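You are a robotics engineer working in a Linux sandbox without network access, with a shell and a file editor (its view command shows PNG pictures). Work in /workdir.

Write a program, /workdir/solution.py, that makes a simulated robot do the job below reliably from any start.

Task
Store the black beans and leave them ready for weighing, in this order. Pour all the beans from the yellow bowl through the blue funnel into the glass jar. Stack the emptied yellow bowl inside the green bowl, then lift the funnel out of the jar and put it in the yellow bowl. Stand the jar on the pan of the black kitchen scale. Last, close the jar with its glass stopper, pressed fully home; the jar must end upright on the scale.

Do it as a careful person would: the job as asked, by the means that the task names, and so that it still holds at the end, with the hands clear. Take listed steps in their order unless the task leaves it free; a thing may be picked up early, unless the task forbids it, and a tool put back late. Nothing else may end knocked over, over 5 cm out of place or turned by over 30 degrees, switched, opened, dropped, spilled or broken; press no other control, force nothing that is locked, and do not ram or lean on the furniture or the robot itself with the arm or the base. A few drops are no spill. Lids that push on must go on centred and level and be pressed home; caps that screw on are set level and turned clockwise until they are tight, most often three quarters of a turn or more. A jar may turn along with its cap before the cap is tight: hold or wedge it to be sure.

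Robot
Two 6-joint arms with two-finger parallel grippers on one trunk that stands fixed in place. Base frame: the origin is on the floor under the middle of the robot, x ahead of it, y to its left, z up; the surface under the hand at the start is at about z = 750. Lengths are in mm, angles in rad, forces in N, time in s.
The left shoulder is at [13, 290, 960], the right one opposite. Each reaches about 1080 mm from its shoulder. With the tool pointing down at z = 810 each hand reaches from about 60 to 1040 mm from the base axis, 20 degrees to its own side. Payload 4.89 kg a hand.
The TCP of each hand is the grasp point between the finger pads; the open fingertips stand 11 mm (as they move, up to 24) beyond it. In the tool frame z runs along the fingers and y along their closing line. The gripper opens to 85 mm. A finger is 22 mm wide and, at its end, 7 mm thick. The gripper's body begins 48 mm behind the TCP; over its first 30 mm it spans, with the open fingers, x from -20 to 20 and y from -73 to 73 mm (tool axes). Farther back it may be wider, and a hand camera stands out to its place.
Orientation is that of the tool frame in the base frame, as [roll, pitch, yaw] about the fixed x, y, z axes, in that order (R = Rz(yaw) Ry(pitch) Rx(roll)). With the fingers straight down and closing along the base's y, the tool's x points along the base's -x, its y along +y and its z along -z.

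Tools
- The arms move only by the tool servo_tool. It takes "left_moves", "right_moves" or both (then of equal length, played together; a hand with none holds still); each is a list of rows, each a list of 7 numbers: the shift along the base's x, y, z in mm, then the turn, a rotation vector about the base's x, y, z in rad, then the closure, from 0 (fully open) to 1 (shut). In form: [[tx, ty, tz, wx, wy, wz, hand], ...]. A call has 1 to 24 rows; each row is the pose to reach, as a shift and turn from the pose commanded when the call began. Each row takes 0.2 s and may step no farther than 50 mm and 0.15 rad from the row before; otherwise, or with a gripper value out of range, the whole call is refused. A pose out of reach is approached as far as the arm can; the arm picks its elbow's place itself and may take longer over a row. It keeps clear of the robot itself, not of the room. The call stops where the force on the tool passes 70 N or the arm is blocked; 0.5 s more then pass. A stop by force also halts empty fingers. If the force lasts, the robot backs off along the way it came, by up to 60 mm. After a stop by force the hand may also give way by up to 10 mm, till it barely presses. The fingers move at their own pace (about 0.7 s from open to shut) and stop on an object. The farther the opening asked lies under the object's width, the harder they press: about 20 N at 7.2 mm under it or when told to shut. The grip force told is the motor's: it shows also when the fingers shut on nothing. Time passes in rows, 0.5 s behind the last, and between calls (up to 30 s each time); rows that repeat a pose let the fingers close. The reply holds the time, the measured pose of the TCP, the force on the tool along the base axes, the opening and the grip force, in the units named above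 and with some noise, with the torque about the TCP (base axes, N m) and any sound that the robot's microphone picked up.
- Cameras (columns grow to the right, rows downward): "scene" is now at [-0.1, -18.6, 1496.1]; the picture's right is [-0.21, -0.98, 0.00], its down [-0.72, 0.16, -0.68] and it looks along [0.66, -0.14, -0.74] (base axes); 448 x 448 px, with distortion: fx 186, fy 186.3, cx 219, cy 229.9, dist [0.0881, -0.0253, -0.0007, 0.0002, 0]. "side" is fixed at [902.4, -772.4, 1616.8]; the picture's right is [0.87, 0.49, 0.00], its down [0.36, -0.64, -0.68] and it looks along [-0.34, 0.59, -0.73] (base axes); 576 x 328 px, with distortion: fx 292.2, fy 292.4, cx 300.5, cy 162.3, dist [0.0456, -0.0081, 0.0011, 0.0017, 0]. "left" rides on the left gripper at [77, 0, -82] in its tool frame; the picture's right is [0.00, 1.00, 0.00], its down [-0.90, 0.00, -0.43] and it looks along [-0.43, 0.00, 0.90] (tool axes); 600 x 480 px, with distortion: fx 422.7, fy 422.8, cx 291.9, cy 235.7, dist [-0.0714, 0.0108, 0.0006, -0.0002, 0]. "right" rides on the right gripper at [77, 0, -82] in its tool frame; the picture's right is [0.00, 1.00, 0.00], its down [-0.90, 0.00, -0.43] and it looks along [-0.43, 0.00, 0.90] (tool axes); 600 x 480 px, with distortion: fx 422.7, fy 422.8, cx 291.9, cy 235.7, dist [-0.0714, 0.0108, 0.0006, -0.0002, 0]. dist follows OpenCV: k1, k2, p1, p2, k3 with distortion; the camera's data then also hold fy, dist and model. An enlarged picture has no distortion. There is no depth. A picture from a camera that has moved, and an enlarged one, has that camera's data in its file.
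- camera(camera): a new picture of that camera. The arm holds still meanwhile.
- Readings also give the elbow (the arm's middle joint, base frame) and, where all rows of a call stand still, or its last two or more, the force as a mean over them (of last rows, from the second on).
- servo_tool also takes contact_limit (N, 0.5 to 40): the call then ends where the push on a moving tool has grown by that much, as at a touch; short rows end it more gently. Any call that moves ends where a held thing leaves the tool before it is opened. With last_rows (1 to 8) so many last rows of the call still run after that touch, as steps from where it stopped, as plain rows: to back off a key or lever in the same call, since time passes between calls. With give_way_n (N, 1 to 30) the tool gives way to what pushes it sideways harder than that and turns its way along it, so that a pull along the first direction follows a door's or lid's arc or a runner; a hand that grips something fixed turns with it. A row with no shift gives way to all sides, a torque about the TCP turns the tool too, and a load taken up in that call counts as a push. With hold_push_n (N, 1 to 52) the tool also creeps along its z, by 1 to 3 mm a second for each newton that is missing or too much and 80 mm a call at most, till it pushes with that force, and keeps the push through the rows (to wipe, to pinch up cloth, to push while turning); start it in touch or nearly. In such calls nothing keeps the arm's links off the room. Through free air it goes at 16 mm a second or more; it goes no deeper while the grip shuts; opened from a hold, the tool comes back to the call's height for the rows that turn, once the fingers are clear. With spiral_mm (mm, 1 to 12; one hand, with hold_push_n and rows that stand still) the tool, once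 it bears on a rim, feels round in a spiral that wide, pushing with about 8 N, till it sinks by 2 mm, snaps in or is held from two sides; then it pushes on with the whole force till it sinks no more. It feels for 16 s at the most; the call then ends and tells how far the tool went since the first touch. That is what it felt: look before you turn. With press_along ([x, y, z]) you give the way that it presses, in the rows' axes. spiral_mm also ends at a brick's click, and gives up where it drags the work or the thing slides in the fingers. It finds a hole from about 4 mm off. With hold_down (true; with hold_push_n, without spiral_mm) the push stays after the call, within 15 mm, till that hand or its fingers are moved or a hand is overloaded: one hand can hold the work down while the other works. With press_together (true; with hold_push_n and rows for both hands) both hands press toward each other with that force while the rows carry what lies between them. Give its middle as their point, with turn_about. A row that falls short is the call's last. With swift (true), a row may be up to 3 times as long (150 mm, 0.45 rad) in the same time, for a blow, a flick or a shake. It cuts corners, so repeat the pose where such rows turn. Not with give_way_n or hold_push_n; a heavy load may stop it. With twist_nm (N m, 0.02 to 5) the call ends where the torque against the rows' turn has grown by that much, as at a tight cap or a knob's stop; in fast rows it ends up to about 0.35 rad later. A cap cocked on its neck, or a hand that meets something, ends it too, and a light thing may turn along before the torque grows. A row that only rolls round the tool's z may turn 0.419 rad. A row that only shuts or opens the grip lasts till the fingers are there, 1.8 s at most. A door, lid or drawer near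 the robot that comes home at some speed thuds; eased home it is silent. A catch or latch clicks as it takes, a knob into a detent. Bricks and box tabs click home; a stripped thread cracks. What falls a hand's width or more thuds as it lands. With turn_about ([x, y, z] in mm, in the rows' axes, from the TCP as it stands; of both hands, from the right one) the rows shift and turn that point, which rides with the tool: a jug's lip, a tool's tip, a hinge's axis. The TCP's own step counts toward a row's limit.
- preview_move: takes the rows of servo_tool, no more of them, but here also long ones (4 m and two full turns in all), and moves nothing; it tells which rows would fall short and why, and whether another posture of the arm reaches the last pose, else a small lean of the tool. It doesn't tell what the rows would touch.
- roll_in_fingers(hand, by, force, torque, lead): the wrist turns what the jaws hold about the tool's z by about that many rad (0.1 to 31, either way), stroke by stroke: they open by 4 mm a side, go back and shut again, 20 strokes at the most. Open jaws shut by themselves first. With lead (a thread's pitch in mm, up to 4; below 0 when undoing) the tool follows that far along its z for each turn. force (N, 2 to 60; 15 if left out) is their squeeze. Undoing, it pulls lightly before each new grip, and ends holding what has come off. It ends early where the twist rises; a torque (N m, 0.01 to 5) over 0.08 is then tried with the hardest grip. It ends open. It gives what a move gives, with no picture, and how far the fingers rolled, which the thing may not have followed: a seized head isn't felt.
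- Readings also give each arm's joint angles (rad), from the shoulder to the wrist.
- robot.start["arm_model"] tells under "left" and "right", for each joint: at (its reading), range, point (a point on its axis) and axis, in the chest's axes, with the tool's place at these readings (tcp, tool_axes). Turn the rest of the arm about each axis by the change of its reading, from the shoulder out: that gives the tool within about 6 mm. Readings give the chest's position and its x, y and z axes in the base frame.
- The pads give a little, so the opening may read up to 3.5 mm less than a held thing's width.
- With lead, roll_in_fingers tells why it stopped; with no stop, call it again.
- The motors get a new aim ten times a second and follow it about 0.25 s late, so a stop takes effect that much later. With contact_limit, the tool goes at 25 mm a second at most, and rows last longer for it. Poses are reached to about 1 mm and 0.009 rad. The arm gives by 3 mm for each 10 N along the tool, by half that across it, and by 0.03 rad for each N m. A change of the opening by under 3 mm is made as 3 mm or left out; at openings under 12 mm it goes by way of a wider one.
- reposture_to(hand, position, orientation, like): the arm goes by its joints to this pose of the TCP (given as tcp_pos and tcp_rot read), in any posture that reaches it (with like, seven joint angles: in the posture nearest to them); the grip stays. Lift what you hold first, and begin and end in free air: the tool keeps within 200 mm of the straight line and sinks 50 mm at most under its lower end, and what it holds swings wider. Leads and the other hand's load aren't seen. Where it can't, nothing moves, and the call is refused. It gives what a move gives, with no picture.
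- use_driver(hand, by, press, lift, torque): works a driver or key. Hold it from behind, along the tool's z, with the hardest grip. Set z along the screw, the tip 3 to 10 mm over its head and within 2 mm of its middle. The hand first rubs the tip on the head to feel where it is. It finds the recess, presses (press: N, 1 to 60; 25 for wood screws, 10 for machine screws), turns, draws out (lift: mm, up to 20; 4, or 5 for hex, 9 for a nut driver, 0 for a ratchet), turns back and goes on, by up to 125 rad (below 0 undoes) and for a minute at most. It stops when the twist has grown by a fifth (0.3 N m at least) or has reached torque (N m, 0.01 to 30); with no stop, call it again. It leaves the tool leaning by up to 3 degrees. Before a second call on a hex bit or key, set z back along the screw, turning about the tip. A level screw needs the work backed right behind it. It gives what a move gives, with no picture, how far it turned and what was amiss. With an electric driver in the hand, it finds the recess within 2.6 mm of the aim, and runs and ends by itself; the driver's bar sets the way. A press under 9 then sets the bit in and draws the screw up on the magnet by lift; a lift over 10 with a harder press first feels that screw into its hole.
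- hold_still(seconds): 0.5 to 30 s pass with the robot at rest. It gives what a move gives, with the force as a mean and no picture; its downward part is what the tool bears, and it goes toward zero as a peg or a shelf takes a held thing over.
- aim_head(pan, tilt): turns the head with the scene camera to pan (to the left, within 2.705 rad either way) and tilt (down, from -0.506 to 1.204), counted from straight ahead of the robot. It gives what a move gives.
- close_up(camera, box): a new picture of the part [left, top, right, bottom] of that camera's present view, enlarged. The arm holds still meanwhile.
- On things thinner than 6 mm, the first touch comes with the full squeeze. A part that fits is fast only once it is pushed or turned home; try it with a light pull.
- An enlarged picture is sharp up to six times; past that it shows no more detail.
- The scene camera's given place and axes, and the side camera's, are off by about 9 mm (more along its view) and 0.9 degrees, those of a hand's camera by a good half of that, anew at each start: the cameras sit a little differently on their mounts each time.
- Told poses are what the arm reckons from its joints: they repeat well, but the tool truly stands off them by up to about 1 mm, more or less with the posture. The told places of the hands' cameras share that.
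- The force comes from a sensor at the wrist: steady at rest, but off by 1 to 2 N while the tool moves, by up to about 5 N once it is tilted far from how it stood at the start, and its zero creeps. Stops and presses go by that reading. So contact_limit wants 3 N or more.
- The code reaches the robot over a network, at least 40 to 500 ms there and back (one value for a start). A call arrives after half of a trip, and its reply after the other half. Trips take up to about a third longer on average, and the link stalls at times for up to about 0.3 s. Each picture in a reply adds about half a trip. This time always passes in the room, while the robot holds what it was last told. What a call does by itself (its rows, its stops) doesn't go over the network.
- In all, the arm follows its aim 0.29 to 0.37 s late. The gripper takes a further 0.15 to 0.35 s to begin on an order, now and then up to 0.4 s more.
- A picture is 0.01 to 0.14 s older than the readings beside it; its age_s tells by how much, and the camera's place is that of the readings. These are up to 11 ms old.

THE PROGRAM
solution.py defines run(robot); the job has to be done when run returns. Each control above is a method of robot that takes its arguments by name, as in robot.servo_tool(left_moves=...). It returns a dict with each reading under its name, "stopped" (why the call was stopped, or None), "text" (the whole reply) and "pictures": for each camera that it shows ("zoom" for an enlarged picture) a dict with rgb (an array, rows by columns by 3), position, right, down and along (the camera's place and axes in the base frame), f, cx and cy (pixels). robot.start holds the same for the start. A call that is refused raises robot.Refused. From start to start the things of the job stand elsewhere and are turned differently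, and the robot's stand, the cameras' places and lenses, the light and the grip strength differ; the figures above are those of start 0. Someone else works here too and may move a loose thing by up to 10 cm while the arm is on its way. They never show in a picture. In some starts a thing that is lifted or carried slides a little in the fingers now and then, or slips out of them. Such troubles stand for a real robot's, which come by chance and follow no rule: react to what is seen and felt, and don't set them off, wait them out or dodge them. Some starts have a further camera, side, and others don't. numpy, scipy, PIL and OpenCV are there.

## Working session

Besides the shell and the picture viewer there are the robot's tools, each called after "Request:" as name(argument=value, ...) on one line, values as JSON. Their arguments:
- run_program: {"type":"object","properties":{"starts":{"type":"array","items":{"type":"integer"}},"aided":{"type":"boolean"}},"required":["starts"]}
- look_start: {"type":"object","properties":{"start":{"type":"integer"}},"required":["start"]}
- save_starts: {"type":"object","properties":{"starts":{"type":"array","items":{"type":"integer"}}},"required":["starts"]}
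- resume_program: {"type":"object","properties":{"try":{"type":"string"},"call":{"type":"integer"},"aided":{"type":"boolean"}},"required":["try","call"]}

Start 0 reads:
time: 0.0
left_tcp_pos: [454.6, 135.6, 1183.3]
left_tcp_rot: [3.141, 0.0, -3.141]
left_wrist_force: [0.0, 0.0, 0.0]
left_moment: [0.0, 0.0, 0.0]
left_grip_width: 85.3
left_gripper_force: 0.0
left_joint angles: [0.346, -0.052, 0.0, 1.518, 1.466, 1.571, 0.346]
left_elbow: [36.1, 420.9, 1384.1]
right_tcp_pos: [556.8, -319.0, 1190.8]
right_tcp_rot: [-3.141, 0.0, -3.141]
right_wrist_force: [0.0, 0.0, 0.0]
right_moment: [0.0, 0.0, 0.0]
right_grip_width: 85.3
right_gripper_force: 0.1
right_joint angles: [-0.068, -0.002, 0.0, 1.45, 1.449, 1.571, -0.068]
right_elbow: [60.0, -413.1, 1385.0]
chest position: [-0.0, 0.2, 960.1]
chest axes: [[1.0, 0.0004, 0.0], [-0.0004, 1.0, 0.0], [0.0, 0.0, 1.0]]
head pan, tilt: [-0.213, 0.829]
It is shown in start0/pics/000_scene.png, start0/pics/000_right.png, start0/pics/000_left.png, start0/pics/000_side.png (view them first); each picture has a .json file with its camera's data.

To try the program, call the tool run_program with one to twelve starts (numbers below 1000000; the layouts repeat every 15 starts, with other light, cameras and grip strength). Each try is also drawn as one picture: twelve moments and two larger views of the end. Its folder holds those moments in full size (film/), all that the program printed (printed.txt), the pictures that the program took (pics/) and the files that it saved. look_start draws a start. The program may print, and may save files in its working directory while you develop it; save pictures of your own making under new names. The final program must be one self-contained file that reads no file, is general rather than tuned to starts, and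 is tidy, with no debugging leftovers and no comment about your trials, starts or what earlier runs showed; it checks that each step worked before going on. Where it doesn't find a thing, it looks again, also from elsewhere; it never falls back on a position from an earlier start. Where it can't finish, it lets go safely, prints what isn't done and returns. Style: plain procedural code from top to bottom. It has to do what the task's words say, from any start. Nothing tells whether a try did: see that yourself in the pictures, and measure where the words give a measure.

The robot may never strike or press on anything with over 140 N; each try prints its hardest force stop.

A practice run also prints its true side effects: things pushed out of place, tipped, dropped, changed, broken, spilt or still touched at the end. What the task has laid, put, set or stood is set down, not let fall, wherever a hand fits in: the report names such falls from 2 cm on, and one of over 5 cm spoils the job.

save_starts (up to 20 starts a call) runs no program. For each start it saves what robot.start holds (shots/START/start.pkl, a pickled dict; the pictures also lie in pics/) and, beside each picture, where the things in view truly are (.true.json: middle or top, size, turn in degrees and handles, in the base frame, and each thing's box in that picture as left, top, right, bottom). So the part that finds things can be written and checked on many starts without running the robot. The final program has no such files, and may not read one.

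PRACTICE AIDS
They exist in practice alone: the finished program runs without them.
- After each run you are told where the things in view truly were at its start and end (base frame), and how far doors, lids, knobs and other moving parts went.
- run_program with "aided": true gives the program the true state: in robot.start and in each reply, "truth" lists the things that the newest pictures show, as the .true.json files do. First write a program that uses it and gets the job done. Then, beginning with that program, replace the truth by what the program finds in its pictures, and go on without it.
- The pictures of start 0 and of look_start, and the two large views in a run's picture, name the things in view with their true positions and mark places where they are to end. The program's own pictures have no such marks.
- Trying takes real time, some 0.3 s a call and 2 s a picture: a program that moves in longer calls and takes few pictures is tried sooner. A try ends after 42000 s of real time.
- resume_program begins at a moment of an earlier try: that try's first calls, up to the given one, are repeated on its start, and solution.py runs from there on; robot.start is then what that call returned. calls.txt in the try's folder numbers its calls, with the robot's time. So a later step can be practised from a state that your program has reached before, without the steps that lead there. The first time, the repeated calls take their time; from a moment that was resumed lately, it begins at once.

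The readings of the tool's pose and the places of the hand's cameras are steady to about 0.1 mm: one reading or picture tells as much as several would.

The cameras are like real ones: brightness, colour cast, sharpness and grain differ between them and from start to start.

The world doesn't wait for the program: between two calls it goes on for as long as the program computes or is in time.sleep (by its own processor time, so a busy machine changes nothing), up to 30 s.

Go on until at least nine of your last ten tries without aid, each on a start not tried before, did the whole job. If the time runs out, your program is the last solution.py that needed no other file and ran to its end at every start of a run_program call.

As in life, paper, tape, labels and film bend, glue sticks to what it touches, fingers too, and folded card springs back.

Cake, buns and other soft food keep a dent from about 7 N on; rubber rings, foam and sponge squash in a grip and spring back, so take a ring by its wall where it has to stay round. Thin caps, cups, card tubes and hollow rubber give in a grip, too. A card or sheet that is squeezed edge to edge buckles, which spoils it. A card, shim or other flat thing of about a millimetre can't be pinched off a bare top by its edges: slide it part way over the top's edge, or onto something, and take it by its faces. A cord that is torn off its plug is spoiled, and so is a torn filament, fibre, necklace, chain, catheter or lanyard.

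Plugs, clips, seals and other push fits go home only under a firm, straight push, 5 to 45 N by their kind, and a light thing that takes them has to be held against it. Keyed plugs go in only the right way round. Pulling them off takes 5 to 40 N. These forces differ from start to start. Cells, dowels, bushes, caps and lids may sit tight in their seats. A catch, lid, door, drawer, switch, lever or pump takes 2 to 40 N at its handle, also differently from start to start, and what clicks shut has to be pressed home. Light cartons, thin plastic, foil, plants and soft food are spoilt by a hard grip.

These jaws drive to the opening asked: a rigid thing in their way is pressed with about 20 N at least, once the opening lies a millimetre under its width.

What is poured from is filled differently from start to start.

```bash
cd /workdir; ls -laR . | head -50; cat start0/pics/*.json; nproc; free -g; python3 -c "import cv2, scipy, numpy; print(cv2.__version__, scipy.__version__, numpy.__version__)"; pip list 2>/dev/null
```

```text
.:
total 16
drwxr-xr-x  4 agent agent 4096 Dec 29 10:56 .
drwxr-xr-x 22 root  root  4096 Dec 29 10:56 ..
drwxr-xr-x  2 agent agent 4096 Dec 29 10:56 pics
drwxr-xr-x  3 agent agent 4096 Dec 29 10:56 start0

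./pics:
total 8
drwxr-xr-x 2 agent agent 4096 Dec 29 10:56 .
drwxr-xr-x 4 agent agent 4096 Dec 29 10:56 ..

./start0:
total 12
drwxr-xr-x 3 agent agent 4096 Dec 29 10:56 .
drwxr-xr-x 4 agent agent 4096 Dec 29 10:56 ..
drwxr-xr-x 2 agent agent 4096 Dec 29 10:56 pics

./start0/pics:
total 1280
drwxr-xr-x 2 agent agent   4096 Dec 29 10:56 .
drwxr-xr-x 3 agent agent   4096 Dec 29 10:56 ..
-rw-r--r-- 1 agent agent    272 Jan  1  1970 000_left.json
-rw-r--r-- 1 agent agent 400652 Jan  1  1970 000_left.png
-rw-r--r-- 1 agent agent    269 Jan  1  1970 000_right.json
-rw-r--r-- 1 agent agent 340487 Jan  1  1970 000_right.png
-rw-r--r-- 1 agent agent    275 Jan  1  1970 000_scene.json
-rw-r--r-- 1 agent agent 271046 Jan  1  1970 000_scene.png
-rw-r--r-- 1 agent agent    271 Jan  1  1970 000_side.json
-rw-r--r-- 1 agent agent 264731 Jan  1  1970 000_side.png
{"position": [377.7, 135.2, 1264.4], "right": [-0.0009, 1.0, 0.0003], "down": [0.9032, 0.0008, 0.4294], "along": [0.4294, 0.0006, -0.9032], "f": 422.7, "cx": 291.9, "cy": 235.7, "fy": 422.8, "dist": [-0.0714, 0.0108, 0.0006, -0.0002, 0], "model": "radial", "age_s": 0.081}{"position": [480.2, -318.6, 1271.9], "right": [-0.0007, 1.0, 0.0008], "down": [0.9028, 0.0003, 0.43], "along": [0.43, 0.0009, -0.9028], "f": 422.7, "cx": 291.9, "cy": 235.7, "fy": 422.8, "dist": [-0.0714, 0.0108, 0.0006, -0.0002, 0], "model": "radial", "age_s": 0.084}{"position": [-0.1, -18.6, 1496.1], "right": [-0.2112, -0.9774, 0.0], "down": [-0.7208, 0.1558, -0.6754], "along": [0.6601, -0.1427, -0.7375], "f": 186.0, "cx": 219.0, "cy": 229.9, "fy": 186.3, "dist": [0.0881, -0.0253, -0.0007, 0.0002, 0], "model": "radial", "age_s": 0.089}{"position": [902.4, -772.4, 1616.8], "right": [0.871, 0.4913, 0.0], "down": [0.359, -0.6366, -0.6825], "along": [-0.3353, 0.5945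, -0.7309], "f": 292.2, "cx": 300.5, "cy": 162.3, "fy": 292.4, "dist": [0.0456, -0.0081, 0.0011, 0.0017, 0], "model": "radial", "age_s": 0.09}2
               total        used        free      shared  buff/cache   available
Mem:               3           0           3           0           0           3
Swap:              0           0           0
4.12.0 1.16.1 2.3.5
```

View /workdir/start0/pics/000_scene.png

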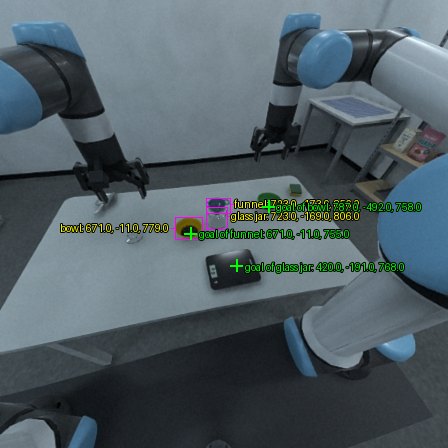

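View /workdir/start0/pics/000_right.png

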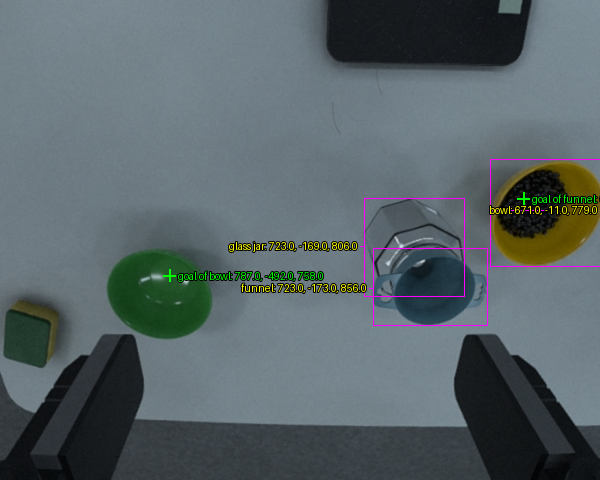

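View /workdir/start0/pics/000_left.png

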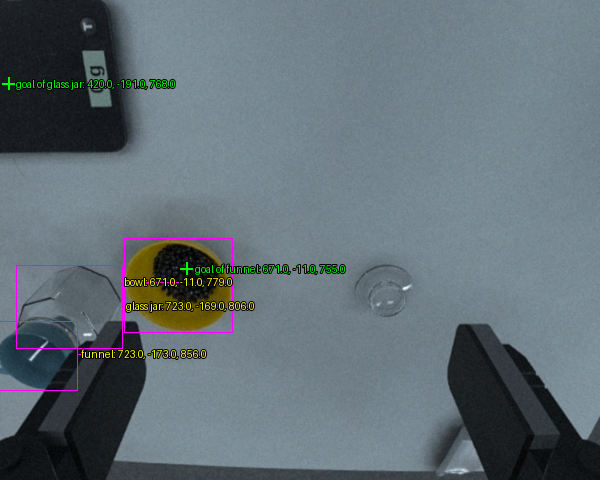

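View /workdir/start0/pics/000_side.png

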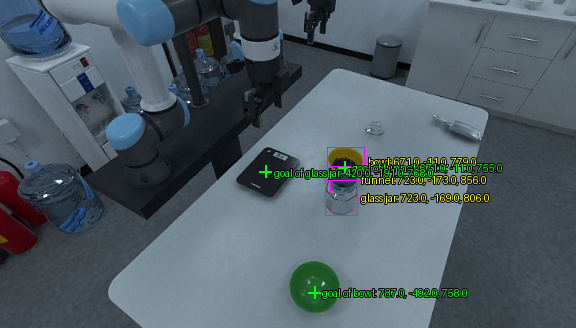

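Request:
save_starts(starts=[0,1,2,3,4,5,6,7,8,9,10,11,12,13,14])

```text
shots/0: start.pkl, pics/000_scene.true.json, pics/000_right.true.json, pics/000_left.true.json, pics/000_side.true.json
shots/1: start.pkl, pics/000_scene.true.json, pics/000_right.true.json, pics/000_left.true.json, pics/000_side.true.json
shots/2: start.pkl, pics/000_scene.true.json, pics/000_right.true.json, pics/000_left.true.json, pics/000_side.true.json
shots/3: start.pkl, pics/000_scene.true.json, pics/000_right.true.json, pics/000_left.true.json, pics/000_side.true.json
shots/4: start.pkl, pics/000_scene.true.json, pics/000_right.true.json, pics/000_left.true.json, pics/000_side.true.json
shots/5: start.pkl, pics/000_scene.true.json, pics/000_right.true.json, pics/000_left.true.json, pics/000_side.true.json
shots/6: start.pkl, pics/000_scene.true.json, pics/000_right.true.json, pics/000_left.true.json, pics/000_side.true.json
shots/7: start.pkl, pics/000_scene.true.json, pics/000_right.true.json, pics/000_left.true.json, pics/000_side.true.json
shots/8: start.pkl, pics/000_scene.true.json, pics/000_right.true.json, pics/000_left.true.json, pics/000_side.true.json
shots/9: start.pkl, pics/000_scene.true.json, pics/000_right.true.json, pics/000_left.true.json, pics/000_side.true.json
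shots/10: start.pkl, pics/000_scene.true.json, pics/000_right.true.json, pics/000_left.true.json, pics/000_side.true.json
shots/11: start.pkl, pics/000_scene.true.json, pics/000_right.true.json, pics/000_left.true.json, pics/000_side.true.json
shots/12: start.pkl, pics/000_scene.true.json, pics/000_right.true.json, pics/000_left.true.json, pics/000_side.true.json
shots/13: start.pkl, pics/000_scene.true.json, pics/000_right.true.json, pics/000_left.true.json, pics/000_side.true.json
shots/14: start.pkl, pics/000_scene.true.json, pics/000_right.true.json, pics/000_left.true.json, pics/000_side.true.json
```

```bash
cd /workdir; ls -R shots | head -40; cat shots/0/pics/*.true.json
```

```text
shots:
0
1
10
11
12
13
14
2
3
4
5
6
7
8
9

shots/0:
pics
start.pkl

shots/0/pics:
000_left.json
000_left.png
000_left.true.json
000_right.json
000_right.png
000_right.true.json
000_scene.json
000_scene.png
000_scene.true.json
000_side.json
000_side.png
000_side.true.json

shots/1:
pics
start.pkl

shots/1/pics:
{"time_s": 0.0, "things": [{"name": "bowl", "centre": [671.0, -11.0, 779.0], "size": [136.0, 136.0, 58.0], "yaw": 91.0, "tilt": 0, "foot_top_z": [750.0, 808.0], "box": [124, 238, 232, 332]}, {"name": "glass jar", "centre": [723.0, -169.0, 806.0], "size": [110.0, 110.0, 112.0], "yaw": 85.0, "tilt": 0, "foot_top_z": [750.0, 862.0], "box": [16, 265, 122, 348]}, {"name": "green bowl", "top": [787.0, -492.0, 755.0], "size": [50.0, 50.0], "yaw": 125.0}, {"name": "funnel", "centre": [723.0, -173.0, 856.0], "size": [121.0, 87.0, 72.0], "yaw": 90.0, "tilt": 0, "foot_top_z": [819.0, 892.0], "box": [-20, 321, 77, 390]}, {"name": "yellow bowl", "top": [671.0, -11.0, 755.0], "size": [50.0, 50.0], "yaw": 91.0}, {"name": "kitchen scale pan", "top": [420.0, -191.0, 768.0], "size": [146.0, 140.0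], "yaw": -180.0}]}{"time_s": 0.0, "things": [{"name": "bowl", "centre": [671.0, -11.0, 779.0], "size": [136.0, 136.0, 58.0], "yaw": 91.0, "tilt": 0, "foot_top_z": [750.0, 808.0], "box": [490, 159, 603, 266]}, {"name": "glass jar", "centre": [723.0, -169.0, 806.0], "size": [110.0, 110.0, 112.0], "yaw": 85.0, "tilt": 0, "foot_top_z": [750.0, 862.0], "box": [364, 198, 464, 296]}, {"name": "green bowl", "top": [787.0, -492.0, 755.0], "size": [50.0, 50.0], "yaw": 125.0}, {"name": "funnel", "centre": [723.0, -173.0, 856.0], "size": [121.0, 87.0, 72.0], "yaw": 90.0, "tilt": 0, "foot_top_z": [819.0, 892.0], "box": [373, 248, 487, 325]}, {"name": "yellow bowl", "top": [671.0, -11.0, 755.0], "size": [50.0, 50.0], "yaw": 91.0}, {"name": "kitchen scale pan", "top": [420.0, -191.0, 768.0], "size": [146.0, 140.0], "yaw": -180.0}]}{"time_s": 0.0, "things": [{"name": "bowl", "centre": [671.0, -11.0, 779.0], "size": [136.0, 136.0, 58.0], "yaw": 91.0, "tilt": 0, "foot_top_z": [750.0, 808.0], "box": [175, 217, 202, 239]}, {"name": "glass jar", "centre": [723.0, -169.0, 806.0], "size": [110.0, 110.0, 112.0], "yaw": 85.0, "tilt": 0, "foot_top_z": [750.0, 862.0], "box": [206, 207, 227, 229]}, {"name": "green bowl", "top": [787.0, -492.0, 755.0], "size": [50.0, 50.0], "yaw": 125.0}, {"name": "funnel", "centre": [723.0, -173.0, 856.0], "size": [121.0, 87.0, 72.0], "yaw": 90.0, "tilt": 0, "foot_top_z": [819.0, 892.0], "box": [206, 198, 230, 213]}, {"name": "yellow bowl", "top": [671.0, -11.0, 755.0], "size": [50.0, 50.0], "yaw": 91.0}, {"name": "kitchen scale pan", "top": [420.0, -191.0, 768.0], "size": [146.0, 140.0], "yaw": -180.0}]}{"time_s": 0.0, "things": [{"name": "bowl", "centre": [671.0, -11.0, 779.0], "size": [136.0, 136.0, 58.0], "yaw": 91.0, "tilt": 0, "foot_top_z": [750.0, 808.0], "box":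 [327, 147, 364, 173]}, {"name": "glass jar", "centre": [723.0, -169.0, 806.0], "size": [110.0, 110.0, 112.0], "yaw": 85.0, "tilt": 0, "foot_top_z": [750.0, 862.0], "box": [325, 180, 357, 215]}, {"name": "green bowl", "top": [787.0, -492.0, 755.0], "size": [50.0, 50.0], "yaw": 125.0}, {"name": "funnel", "centre": [723.0, -173.0, 856.0], "size": [121.0, 87.0, 72.0], "yaw": 90.0, "tilt": 0, "foot_top_z": [819.0, 892.0], "box": [330, 166, 357, 193]}, {"name": "yellow bowl", "top": [671.0, -11.0, 755.0], "size": [50.0, 50.0], "yaw": 91.0}, {"name": "kitchen scale pan", "top": [420.0, -191.0, 768.0], "size": [146.0, 140.0], "yaw": -180.0}]}
```

```bash
cd /workdir; cat > show_truth.py <<'E'
import json,glob,pickle,numpy as np
for s in range(15):
    d=pickle.load(open(f'shots/{s}/start.pkl','rb'))
    th={}
    for f in glob.glob(f'shots/{s}/pics/*.true.json'):
        for t in json.load(open(f))['things']: th[t['name']]=t
    print(s, list(d['pictures']), d['left_tcp_pos'], d['right_tcp_pos'], d.get('head pan, tilt'))
    for n,t in th.items(): print('   ',n,{k:v for k,v in t.items() if k not in('name','box')})
d=pickle.load(open(f'shots/0/start.pkl','rb'))
for k,v in d.items():
    if k!='pictures': print(k,':',v)
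print({k:(v if k!='rgb' else v.shape) for k,v in d['pictures']['left'].items()})
E
python3 show_truth.py
```

```text
0 ['scene', 'right', 'left', 'side'] [454.6, 135.6, 1183.3] [556.8, -319.0, 1190.8] [-0.213, 0.829]
    bowl {'centre': [671.0, -11.0, 779.0], 'size': [136.0, 136.0, 58.0], 'yaw': 91.0, 'tilt': 0, 'foot_top_z': [750.0, 808.0]}
    glass jar {'centre': [723.0, -169.0, 806.0], 'size': [110.0, 110.0, 112.0], 'yaw': 85.0, 'tilt': 0, 'foot_top_z': [750.0, 862.0]}
    green bowl {'top': [787.0, -492.0, 755.0], 'size': [50.0, 50.0], 'yaw': 125.0}
    funnel {'centre': [723.0, -173.0, 856.0], 'size': [121.0, 87.0, 72.0], 'yaw': 90.0, 'tilt': 0, 'foot_top_z': [819.0, 892.0]}
    yellow bowl {'top': [671.0, -11.0, 755.0], 'size': [50.0, 50.0], 'yaw': 91.0}
    kitchen scale pan {'top': [420.0, -191.0, 768.0], 'size': [146.0, 140.0], 'yaw': -180.0}
1 ['scene', 'right', 'left', 'side'] [497.8, 258.4, 1235.8] [457.4, -126.4, 1180.8] [-0.065, 0.789]
    bowl {'centre': [637.0, -165.0, 779.0], 'size': [136.0, 136.0, 58.0], 'yaw': 71.0, 'tilt': 0, 'foot_top_z': [750.0, 808.0]}
    glass jar {'centre': [730.0, 24.0, 806.0], 'size': [110.0, 110.0, 112.0], 'yaw': 85.0, 'tilt': 0, 'foot_top_z': [750.0, 862.0]}
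    green bowl {'top': [637.0, -165.0, 755.0], 'size': [50.0, 50.0], 'yaw': 71.0}
    funnel {'centre': [730.0, 20.0, 856.0], 'size': [121.0, 87.0, 72.0], 'yaw': 90.0, 'tilt': 0, 'foot_top_z': [819.0, 892.0]}
    yellow bowl {'top': [605.0, 35.0, 755.0], 'size': [50.0, 50.0], 'yaw': 90.0}
    kitchen scale pan {'top': [427.0, 2.0, 768.0], 'size': [146.0, 140.0], 'yaw': 180.0}
    kitchen scale {'centre': [427.0, 20.0, 759.0], 'size': [170.0, 220.0, 18.0], 'yaw': 180.0, 'tilt': 0, 'foot_top_z': [750.0, 768.0]}
2 ['scene', 'right', 'left', 'side'] [464.4, 100.9, 1157.7] [527.8, -333.7, 1223.3] [-0.201, 0.819]
    bowl {'centre': [563.0, -353.0, 779.0], 'size': [136.0, 136.0, 58.0], 'yaw': 135.0, 'tilt': 0, 'foot_top_z': [750.0, 808.0]}
    glass jar {'centre': [673.0, -151.0, 806.0], 'size': [110.0, 110.0, 112.0], 'yaw': 85.0, 'tilt': 0, 'foot_top_z': [750.0, 862.0]}
    green bowl {'top': [563.0, -353.0, 755.0], 'size': [50.0, 50.0], 'yaw': 135.0}
    funnel {'centre': [673.0, -155.0, 856.0], 'size': [121.0, 87.0, 72.0], 'yaw': 90.0, 'tilt': 0, 'foot_top_z': [819.0, 892.0]}
    yellow bowl {'top': [632.0, 78.0, 755.0], 'size': [50.0, 50.0], 'yaw': 145.0}
    kitchen scale pan {'top': [370.0, -173.0, 768.0], 'size': [146.0, 140.0], 'yaw': -180.0}
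    kitchen scale tare button {'centre': [315.0, -69.0, 769.0], 'handles': [[315.0, -69.0, 771.0]], 'moves': 'slides', 'axis': [0.0, 0.0, -1.0], 'now': -0.0, 'shut_open': [0.0, 2.0]}
3 ['scene', 'right', 'left', 'side'] [370.6, 113.5, 1242.7] [473.6, -299.4, 1149.7] [-0.136, 0.927]
    bowl {'centre': [595.0, -360.0, 779.0], 'size': [136.0, 136.0, 58.0], 'yaw': -10.0, 'tilt': 0, 'foot_top_z': [750.0, 808.0]}
    glass jar {'centre': [723.0, -97.0, 806.0], 'size': [110.0, 110.0, 112.0], 'yaw': 85.0, 'tilt': 0, 'foot_top_z': [750.0, 862.0]}
    green bowl {'top': [595.0, -360.0, 755.0], 'size': [50.0, 50.0], 'yaw': -10.0}
    funnel {'centre': [723.0, -101.0, 856.0], 'size': [121.0, 87.0, 72.0], 'yaw': 90.0, 'tilt': 0, 'foot_top_z': [819.0, 892.0]}
    yellow bowl {'top': [598.0, -86.0, 755.0], 'size': [50.0, 50.0], 'yaw': 90.0}
    kitchen scale pan {'top': [420.0, -119.0, 768.0], 'size': [146.0, 140.0], 'yaw': 180.0}
    kitchen scale {'centre': [420.0, -101.0, 759.0], 'size': [170.0, 220.0, 18.0], 'yaw': 180.0, 'tilt': 0, 'foot_top_z': [750.0, 768.0]}
4 ['scene', 'right', 'left', 'side'] [455.0, 134.5, 1210.9] [498.4, -256.2, 1223.6] [0.161, 0.983]
    bowl {'centre': [608.0, -15.0, 779.0], 'size': [136.0, 136.0, 58.0], 'yaw': 90.0, 'tilt': 0, 'foot_top_z': [750.0, 808.0]}
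    glass jar {'centre': [733.0, -26.0, 806.0], 'size': [110.0, 110.0, 112.0], 'yaw': 85.0, 'tilt': 0, 'foot_top_z': [750.0, 862.0]}
    green bowl {'top': [760.0, -188.0, 755.0], 'size': [50.0, 50.0], 'yaw': 2.0}
    funnel {'centre': [733.0, -30.0, 856.0], 'size': [121.0, 87.0, 72.0], 'yaw': 90.0, 'tilt': 0, 'foot_top_z': [819.0, 892.0]}
    yellow bowl {'top': [608.0, -15.0, 755.0], 'size': [50.0, 50.0], 'yaw': 90.0}
    kitchen scale pan {'top': [430.0, -48.0, 768.0], 'size': [146.0, 140.0], 'yaw': -180.0}
5 ['scene', 'right', 'left', 'side'] [377.9, 89.4, 1242.6] [569.5, -485.0, 1171.3] [-0.138, 0.712]
    bowl {'centre': [609.0, -497.0, 779.0], 'size': [136.0, 136.0, 58.0], 'yaw': -103.0, 'tilt': 0, 'foot_top_z': [750.0, 808.0]}
    glass jar {'centre': [773.0, -164.0, 806.0], 'size': [110.0, 110.0, 112.0], 'yaw': 85.0, 'tilt': 0, 'foot_top_z': [750.0, 862.0]}
    green bowl {'top': [609.0, -497.0, 755.0], 'size': [50.0, 50.0], 'yaw': -103.0}
    funnel {'centre': [773.0, -168.0, 856.0], 'size': [121.0, 87.0, 72.0], 'yaw': 90.0, 'tilt': 0, 'foot_top_z': [819.0, 892.0]}
    yellow bowl {'top': [648.0, -153.0, 755.0], 'size': [50.0, 50.0], 'yaw': 90.0}
    kitchen scale pan {'top': [470.0, -186.0, 768.0], 'size': [146.0, 140.0], 'yaw': -180.0}
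6 ['scene', 'right', 'left', 'side'] [457.3, 127.7, 1198.6] [519.4, -391.4, 1186.1] [-0.253, 0.953]
    bowl {'centre': [695.0, 0.0, 779.0], 'size': [136.0, 136.0, 58.0], 'yaw': 2.0, 'tilt': 0, 'foot_top_z': [750.0, 808.0]}
    glass jar {'centre': [723.0, -207.0, 806.0], 'size': [110.0, 110.0, 112.0], 'yaw': 85.0, 'tilt': 0, 'foot_top_z': [750.0, 862.0]}
    green bowl {'top': [897.0, -431.0, 755.0], 'size': [50.0, 50.0], 'yaw': 32.0}
    funnel {'centre': [723.0, -211.0, 856.0], 'size': [121.0, 87.0, 72.0], 'yaw': 90.0, 'tilt': 0, 'foot_top_z': [819.0, 892.0]}
    yellow bowl {'top': [695.0, 0.0, 755.0], 'size': [50.0, 50.0], 'yaw': 2.0}
    kitchen scale pan {'top': [420.0, -229.0, 768.0], 'size': [146.0, 140.0], 'yaw': -180.0}
7 ['scene', 'right', 'left', 'side'] [376.7, 93.0, 1235.0] [496.1, -261.5, 1179.8] [-0.072, 0.885]
    bowl {'centre': [715.0, 49.0, 779.0], 'size': [136.0, 136.0, 58.0], 'yaw': 115.0, 'tilt': 0, 'foot_top_z': [750.0, 808.0]}
    glass jar {'centre': [723.0, -163.0, 806.0], 'size': [110.0, 110.0, 112.0], 'yaw': 85.0, 'tilt': 0, 'foot_top_z': [750.0, 862.0]}
    green bowl {'top': [663.0, -446.0, 755.0], 'size': [50.0, 50.0], 'yaw': -14.0}
    funnel {'centre': [723.0, -167.0, 856.0], 'size': [121.0, 87.0, 72.0], 'yaw': 90.0, 'tilt': 0, 'foot_top_z': [819.0, 892.0]}
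    yellow bowl {'top': [715.0, 49.0, 755.0], 'size': [50.0, 50.0], 'yaw': 115.0}
    kitchen scale pan {'top': [420.0, -185.0, 768.0], 'size': [146.0, 140.0], 'yaw': -180.0}
    kitchen scale {'centre': [420.0, -167.0, 759.0], 'size': [170.0, 220.0, 18.0], 'yaw': -180.0, 'tilt': 0, 'foot_top_z': [750.0, 768.0]}
8 ['scene', 'right', 'left', 'side'] [463.5, 100.5, 1163.1] [568.3, -365.9, 1190.7] [-0.003, 0.871]
    bowl {'centre': [784.0, 45.0, 779.0], 'size': [136.0, 136.0, 58.0], 'yaw': 25.0, 'tilt': 0, 'foot_top_z': [750.0, 808.0]}
    glass jar {'centre': [773.0, -125.0, 806.0], 'size': [110.0, 110.0, 112.0], 'yaw': 85.0, 'tilt': 0, 'foot_top_z': [750.0, 862.0]}
    green bowl {'top': [834.0, -301.0, 755.0], 'size': [50.0, 50.0], 'yaw': 95.0}
    funnel {'centre': [773.0, -129.0, 856.0], 'size': [121.0, 87.0, 72.0], 'yaw': 90.0, 'tilt': 0, 'foot_top_z': [819.0, 892.0]}
    yellow bowl {'top': [784.0, 45.0, 755.0], 'size': [50.0, 50.0], 'yaw': 25.0}
    kitchen scale pan {'top': [470.0, -147.0, 768.0], 'size': [146.0, 140.0], 'yaw': -180.0}
    kitchen scale tare button {'centre': [415.0, -43.0, 769.0], 'handles': [[415.0, -43.0, 771.0]], 'moves': 'slides', 'axis': [0.0, 0.0, -1.0], 'now': -0.0, 'shut_open': [0.0, 2.0]}
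9 ['scene', 'right', 'left', 'side'] [525.8, 193.9, 1163.3] [514.0, -223.5, 1188.6] [0.021, 0.904]
    bowl {'centre': [548.0, -17.0, 779.0], 'size': [136.0, 136.0, 58.0], 'yaw': 90.0, 'tilt': 0, 'foot_top_z': [750.0, 808.0]}
    glass jar {'centre': [673.0, -28.0, 806.0], 'size': [110.0, 110.0, 112.0], 'yaw': 85.0, 'tilt': 0, 'foot_top_z': [750.0, 862.0]}
    green bowl {'top': [846.0, -194.0, 755.0], 'size': [50.0, 50.0], 'yaw': -156.0}
    funnel {'centre': [673.0, -32.0, 856.0], 'size': [121.0, 87.0, 72.0], 'yaw': 90.0, 'tilt': 0, 'foot_top_z': [819.0, 892.0]}
    yellow bowl {'top': [548.0, -17.0, 755.0], 'size': [50.0, 50.0], 'yaw': 90.0}
    kitchen scale pan {'top': [370.0, -50.0, 768.0], 'size': [146.0, 140.0], 'yaw': -180.0}
    glass stopper {'centre': [648.0, 313.0, 772.0], 'size': [83.0, 83.0, 44.0], 'yaw': 90.0, 'tilt': 0, 'foot_top_z': [750.0, 794.0]}
10 ['scene', 'right', 'left', 'side'] [447.2, 157.8, 1230.2] [497.0, -258.2, 1208.5] [-0.12, 0.826]
    bowl {'centre': [598.0, -38.0, 779.0], 'size': [136.0, 136.0, 58.0], 'yaw': 90.0, 'tilt': 0, 'foot_top_z': [750.0, 808.0]}
    glass jar {'centre': [723.0, -49.0, 806.0], 'size': [110.0, 110.0, 112.0], 'yaw': 85.0, 'tilt': 0, 'foot_top_z': [750.0, 862.0]}
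    green bowl {'top': [705.0, -395.0, 755.0], 'size': [50.0, 50.0], 'yaw': 87.0}
    funnel {'centre': [723.0, -53.0, 856.0], 'size': [121.0, 87.0, 72.0], 'yaw': 90.0, 'tilt': 0, 'foot_top_z': [819.0, 892.0]}
    yellow bowl {'top': [598.0, -38.0, 755.0], 'size': [50.0, 50.0], 'yaw': 90.0}
    kitchen scale pan {'top': [420.0, -71.0, 768.0], 'size': [146.0, 140.0], 'yaw': -180.0}
11 ['scene', 'right', 'left', 'side'] [440.5, 174.3, 1215.4] [564.0, -235.0, 1180.0] [-0.23, 0.705]
    bowl {'centre': [555.0, -298.0, 779.0], 'size': [136.0, 136.0, 58.0], 'yaw': 24.0, 'tilt': 0, 'foot_top_z': [750.0, 808.0]}
    glass jar {'centre': [773.0, 11.0, 806.0], 'size': [110.0, 110.0, 112.0], 'yaw': 85.0, 'tilt': 0, 'foot_top_z': [750.0, 862.0]}
    green bowl {'top': [555.0, -298.0, 755.0], 'size': [50.0, 50.0], 'yaw': 24.0}
    funnel {'centre': [773.0, 7.0, 856.0], 'size': [121.0, 87.0, 72.0], 'yaw': 90.0, 'tilt': 0, 'foot_top_z': [819.0, 892.0]}
    yellow bowl {'top': [648.0, 22.0, 755.0], 'size': [50.0, 50.0], 'yaw': 90.0}
    kitchen scale pan {'top': [470.0, -11.0, 768.0], 'size': [146.0, 140.0], 'yaw': -180.0}
12 ['scene', 'right', 'left', 'side'] [434.7, 190.3, 1233.5] [515.0, -309.8, 1223.7] [-0.042, 0.923]
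    bowl {'centre': [581.0, -169.0, 779.0], 'size': [136.0, 136.0, 58.0], 'yaw': 90.0, 'tilt': 0, 'foot_top_z': [750.0, 808.0]}
    glass jar {'centre': [691.0, -26.0, 806.0], 'size': [110.0, 110.0, 112.0], 'yaw': 85.0, 'tilt': 0, 'foot_top_z': [750.0, 862.0]}
    green bowl {'top': [795.0, -314.0, 755.0], 'size': [50.0, 50.0], 'yaw': 109.0}
    funnel {'centre': [691.0, -30.0, 856.0], 'size': [121.0, 87.0, 72.0], 'yaw': 90.0, 'tilt': 0, 'foot_top_z': [819.0, 892.0]}
    yellow bowl {'top': [581.0, -169.0, 755.0], 'size': [50.0, 50.0], 'yaw': 90.0}
    kitchen scale pan {'top': [388.0, -48.0, 768.0], 'size': [146.0, 140.0], 'yaw': -180.0}
13 ['scene', 'right', 'left', 'side'] [451.5, 145.8, 1210.3] [504.7, -341.1, 1236.8] [-0.274, 0.681]
    bowl {'centre': [670.0, 70.0, 779.0], 'size': [136.0, 136.0, 58.0], 'yaw': 92.0, 'tilt': 0, 'foot_top_z': [750.0, 808.0]}
    glass jar {'centre': [773.0, -183.0, 806.0], 'size': [110.0, 110.0, 112.0], 'yaw': 85.0, 'tilt': 0, 'foot_top_z': [750.0, 862.0]}
    green bowl {'top': [600.0, -452.0, 755.0], 'size': [50.0, 50.0], 'yaw': -87.0}
    funnel {'centre': [773.0, -187.0, 856.0], 'size': [121.0, 87.0, 72.0], 'yaw': 90.0, 'tilt': 0, 'foot_top_z': [819.0, 892.0]}
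    yellow bowl {'top': [670.0, 70.0, 755.0], 'size': [50.0, 50.0], 'yaw': 92.0}
    kitchen scale pan {'top': [470.0, -205.0, 768.0], 'size': [146.0, 140.0], 'yaw': -180.0}
14 ['scene', 'right', 'left', 'side'] [450.9, 147.5, 1220.2] [582.8, -272.5, 1169.9] [-0.133, 0.935]
    bowl {'centre': [578.0, -450.0, 779.0], 'size': [136.0, 136.0, 58.0], 'yaw': -152.0, 'tilt': 0, 'foot_top_z': [750.0, 808.0]}
    glass jar {'centre': [673.0, -19.0, 806.0], 'size': [110.0, 110.0, 112.0], 'yaw': 85.0, 'tilt': 0, 'foot_top_z': [750.0, 862.0]}
    green bowl {'top': [578.0, -450.0, 755.0], 'size': [50.0, 50.0], 'yaw': -152.0}
    funnel {'centre': [673.0, -23.0, 856.0], 'size': [121.0, 87.0, 72.0], 'yaw': 90.0, 'tilt': 0, 'foot_top_z': [819.0, 892.0]}
    yellow bowl {'top': [654.0, -188.0, 755.0], 'size': [50.0, 50.0], 'yaw': 6.0}
    kitchen scale pan {'top': [370.0, -41.0, 768.0], 'size': [146.0, 140.0], 'yaw': -180.0}
stopped : None
text : time: 0.0
left_tcp_pos: [454.6, 135.6, 1183.3]
left_tcp_rot: [3.141, 0.0, -3.141]
left_wrist_force: [0.0, 0.0, 0.0]
left_moment: [0.0, 0.0, 0.0]
left_grip_width: 85.3
left_gripper_force: 0.0
left_joint angles: [0.346, -0.052, 0.0, 1.518, 1.466, 1.571, 0.346]
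left_elbow: [36.1, 420.9, 1384.1]
right_tcp_pos: [556.8, -319.0, 1190.8]
right_tcp_rot: [-3.141, 0.0, -3.141]
right_wrist_force: [0.0, 0.0, 0.0]
right_moment: [0.0, 0.0, 0.0]
right_grip_width: 85.3
right_gripper_force: 0.1
right_joint angles: [-0.068, -0.002, 0.0, 1.45, 1.449, 1.571, -0.068]
right_elbow: [60.0, -413.1, 1385.0]
chest position: [-0.0, 0.2, 960.1]
chest axes: [[1.0, 0.0004, 0.0], [-0.0004, 1.0, 0.0], [0.0, 0.0, 1.0]]
head pan, tilt: [-0.213, 0.829]
time : 0.0
left_tcp_pos : [454.6, 135.6, 1183.3]
left_tcp_rot : [3.141, 0.0, -3.141]
left_wrist_force : [0.0, 0.0, 0.0]
left_moment : [0.0, 0.0, 0.0]
left_grip_width : 85.3
left_gripper_force : 0.0
left_joint angles : [0.346, -0.052, 0.0, 1.518, 1.466, 1.571, 0.346]
left_elbow : [36.1, 420.9, 1384.1]
right_tcp_pos : [556.8, -319.0, 1190.8]
right_tcp_rot : [-3.141, 0.0, -3.141]
right_wrist_force : [0.0, 0.0, 0.0]
right_moment : [0.0, 0.0, 0.0]
right_grip_width : 85.3
right_gripper_force : 0.1
right_joint angles : [-0.068, -0.002, 0.0, 1.45, 1.449, 1.571, -0.068]
right_elbow : [60.0, -413.1, 1385.0]
chest position : [-0.0, 0.2, 960.1]
chest axes : [[1.0, 0.0004, 0.0], [-0.0004, 1.0, 0.0], [0.0, 0.0, 1.0]]
head pan, tilt : [-0.213, 0.829]
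arm_model : {'left': {'at': [0.3454, -0.05253, 0.0, 1.51896, 1.46625, 1.57062, 0.34558], 'range': [[-2.96706, 2.96706], [-1.65806, 1.95477], [0.0, 0.0], [0.03491, 2.86234], [-1.15192, 4.76475], [-2.96706, 2.96706], [-3.05433, 3.05433]], 'point': [[60.0, 420.0, 0.0], [13.3, 290.1, 0.0], [13.3, 290.1, 0.0], [36.6, 421.0, 424.4], [403.5, 289.0, 465.3], [360.5, 169.5, 465.3], [454.5, 135.6, 365.3]], 'axis': [[0.0, 0.0, -1.0], [0.3386, 0.9409, 0.0], [0.0, 0.0, 0.0], [0.3386, 0.9409, 0.0], [-0.3386, -0.9409, 0.0], [0.9409, -0.3386, -0.0001], [0.0002, 0.0002, 1.0]], 'slides': [False, False, False, False, False, False, False], 'tcp': [454.5, 135.5, 223.2], 'tool_axes': [[-1.0, -0.0002, 0.0002], [-0.0002, 1.0, -0.0002], [-0.0002, -0.0002, -1.0]]}, 'right': {'at': [-0.06754, -0.0014, 0.0, 1.45019, 1.44915, 1.57062, -0.06772], 'range': [[-2.96706, 2.96706], [-1.65806, 1.95477], [0.0, 0.0], [0.03491, 2.86234], [-1.15192, 4.76475], [-2.96706, 2.96706], [-3.05433, 3.05433]], 'point': [[60.0, -420.0, 0.0], [69.3, -282.3, 0.0], [69.3, -282.3, 0.0], [59.9, -413.0, 425.0], [448.1, -439.3, 472.7], [456.7, -312.5, 472.7], [556.5, -319.3, 372.7]], 'axis': [[0.0, 0.0, 1.0], [0.0675, 0.9977, 0.0], [0.0, 0.0, 0.0], [0.0675, 0.9977, 0.0], [-0.0675, -0.9977, 0.0], [-0.9977, 0.0675, -0.0004], [0.0004, 0.0002, -1.0]], 'slides': [False, False, False, False, False, False, False], 'tcp': [556.5, -319.3, 230.7], 'tool_axes': [[-1.0, -0.0001, -0.0004], [-0.0001, 1.0, 0.0002], [0.0004, 0.0002, -1.0]]}}
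{'position': array([ 377.7,  135.2, 1264.4]), 'right': array([-9.e-04,  1.e+00,  3.e-04]), 'down': array([9.032e-01, 8.000e-04, 4.294e-01]), 'along': array([ 4.294e-01,  6.000e-04, -9.032e-01]), 'f': 422.7, 'cx': 291.9, 'cy': 235.7, 'fy': 422.8, 'dist': array([-0.0714,  0.0108,  0.0006, -0.0002,  0.    ]), 'model': 'radial', 'age_s': 0.081, 'rgb': (480, 600, 3)}
```

```bash
cd /workdir; mkdir -p v; cat > mont.py <<'E'
import cv2,numpy as np,sys
def mont(ims,cols,w=None):
    h=max(i.shape[0] for i in ims); ww=max(i.shape[1] for i in ims)
    rows=(len(ims)+cols-1)//cols
    o=np.zeros((rows*h,cols*ww,3),np.uint8)
    for k,i in enumerate(ims):
        if i.ndim==2: i=cv2.cvtColor(i,cv2.COLOR_GRAY2BGR)
        o[k//cols*h:k//cols*h+i.shape[0],k%cols*ww:k%cols*ww+i.shape[1]]=i
    if w: o=cv2.resize(o,(w,int(o.shape[0]*w/o.shape[1])),interpolation=cv2.INTER_AREA if w<o.shape[1] else cv2.INTER_CUBIC)
    return o
if __name__=='__main__':
    out,cols,w=sys.argv[1],int(sys.argv[2]),int(sys.argv[3])
    ims=[]
    for f in sys.argv[4:]:
        i=cv2.imread(f); cv2.putText(i,'/'.join(f.split('/')[-3:]),(3,14),0,0.5,(0,255,255),1); ims.append(i)
    cv2.imwrite(out,mont(ims,cols,w))
E
python3 mont.py v/scenes.png 5 2000 $(for i in $(seq 0 14); do echo shots/$i/pics/000_scene.png; done)
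```

```text
(no output)
```

View /workdir/v/scenes.png

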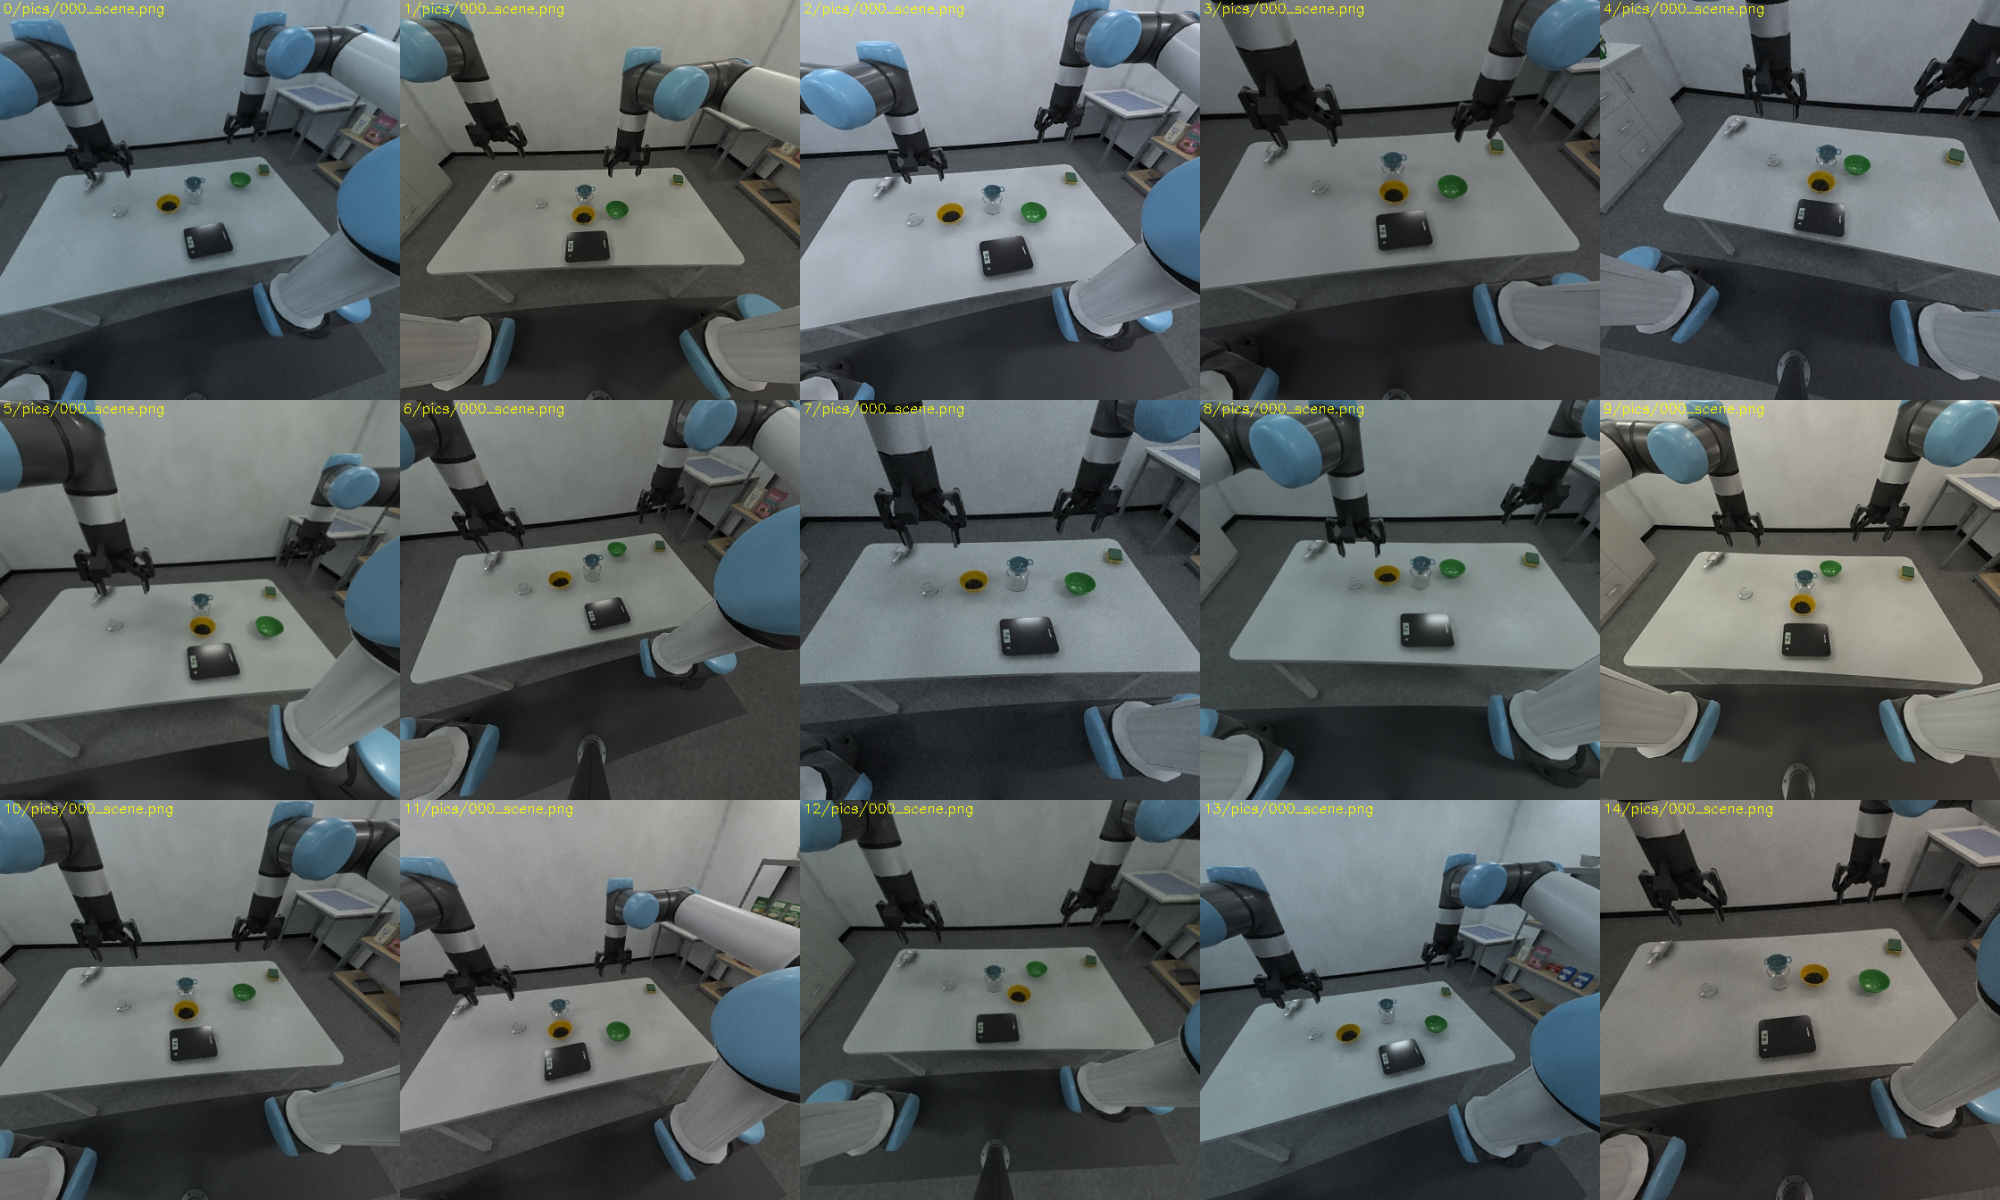

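```bash
cd /workdir; cat > lib0.py <<'E'
import numpy as np, cv2, pickle
from scipy.spatial.transform import Rotation as Rot
DOWN=np.diag([-1.,1.,-1.])
def rz(a): return Rot.from_rotvec([0,0,a]).as_matrix()
def ry(a): return Rot.from_rotvec([0,a,0]).as_matrix()
def rx(a): return Rot.from_rotvec([a,0,0]).as_matrix()
S={}
def init(robot):
    S['robot']=robot; S['last']=robot.start
    for h in('left','right'):
        S[h]=[np.array(robot.start[h+'_tcp_pos'],float),Rot.from_euler('xyz',robot.start[h+'_tcp_rot']).as_matrix(),0.0]
def meas(h):
    r=S['last']; return np.array(r[h+'_tcp_pos'],float),Rot.from_euler('xyz',r[h+'_tcp_rot']).as_matrix()
def move(h,p=None,R=None,g=None,step=40,astep=0.13,**kw):
    p0,R0,g0=S[h]
    p=p0 if p is None else np.array(p,float); R=R0 if R is None else R; g=g0 if g is None else g
    w=Rot.from_matrix(R@R0.T).as_rotvec()
    n=max(1,int(np.ceil(max(np.linalg.norm(p-p0)/step,np.linalg.norm(w)/astep))))
    k=0
    while k<n:
        m=min(24,n-k)
        rows=[list((p-p0)*i/n)+list(w*i/n)+[g] for i in range(1,m+1)]
        r=S['robot'].servo_tool(**{h+'_moves':[[float(x) for x in q] for q in rows]},**kw); S['last']=r
        k+=m
        if r['stopped']:
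            print('STOP',r['stopped']); pm,Rm=meas(h); S[h]=[pm,Rm,g]; return r
    S[h]=[p,R,g]
    return r
N=[0]
def snap(cam,name):
    r=S['robot'].camera(camera=cam); 
    pickle.dump({k:v for k,v in r.items()},open(f'{name}.pkl','wb'))
    return r
def truth(r):
    return {t['name']:t for t in (r['truth'] if isinstance(r['truth'],list) else r['truth']['things'])}
def lookat(h,target,dist,yaw,pitch):
    """camera axis to point at target; tool pitched by `pitch` (fingers toward horizontal forward), yawed"""
    R=rz(yaw)@ry(-pitch)@DOWN
    al=R@np.array([-0.43,0,0.903]); 
    p=np.array(target)-al*dist-R@np.array([77,0,-82.])
    return p,R
E
cat lib0.py > solution.py; cat >> solution.py <<'E'
def run(robot):
    init(robot)
    print(robot.start['truth'])
    stop=np.array([648,313,772.]); jar=np.array([673,-28,830.]); yb=np.array([548,-17,779.]); gb=np.array([846,-194,779.])
    p,R=lookat('left',stop,220,0,-0.44); print(p); r=move('left',p,R); print(r['text']); print(list(r['pictures'])); r=snap('left','stop_top'); print(r['text']); print(r['truth'])
    p,R=lookat('left',stop,230,0,0.3); print(p); move('left',p,R); snap('left','stop_side')
    p,R=lookat('left',stop,330,0,0.6); print(p); move('left',p,R); snap('left','stop_side2')
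    p,R=lookat('left',jar,300,-1.3,0.9); print(p); move('left',p+[0,0,100],R); move('left',p,R); snap('left','jar_side')
    r=robot.close_up(camera='left',box=[150,120,450,360]); print(r['text']); print({k:v for k,v in r['pictures']['zoom'].items() if k!='rgb'}, r['pictures']['zoom']['rgb'].shape)
    move('left',p+[0,0,100],R)
    move('left',[450,350,1100],DOWN)
    p,R=lookat('right',jar+[0,0,50],220,0,-0.44); print(p); move('right',p,R); snap('right','jar_top')
    p,R=lookat('right',jar+[0,0,30],260,0,0.2); print(p); move('right',p,R); snap('right','jar_obl')
    p,R=lookat('right',yb,300,0,-0.44); print(p); move('right',p,R); snap('right','yb_top')
    p,R=lookat('right',[370,-30,768],350,0,-0.44); print(p); move('right',p,R); snap('right','scale_top')
    move('right',[500,-300,1050],DOWN)
    p,R=lookat('right',jar,330,1.3,0.95); print(p); move('right',p+[0,0,100],R); move('right',p,R); snap('right','jar_side2')
    move('right',p+[0,0,100],R)
    p,R=lookat('right',gb,330,0.3,0.7); print(p); move('right',p+[0,0,100],R); move('right',p,R); snap('right','gb_side')
    r=robot.close_up(camera='scene',box=[150,130,300,280]); print(r['text'])
E
```

```text
(no output)
```

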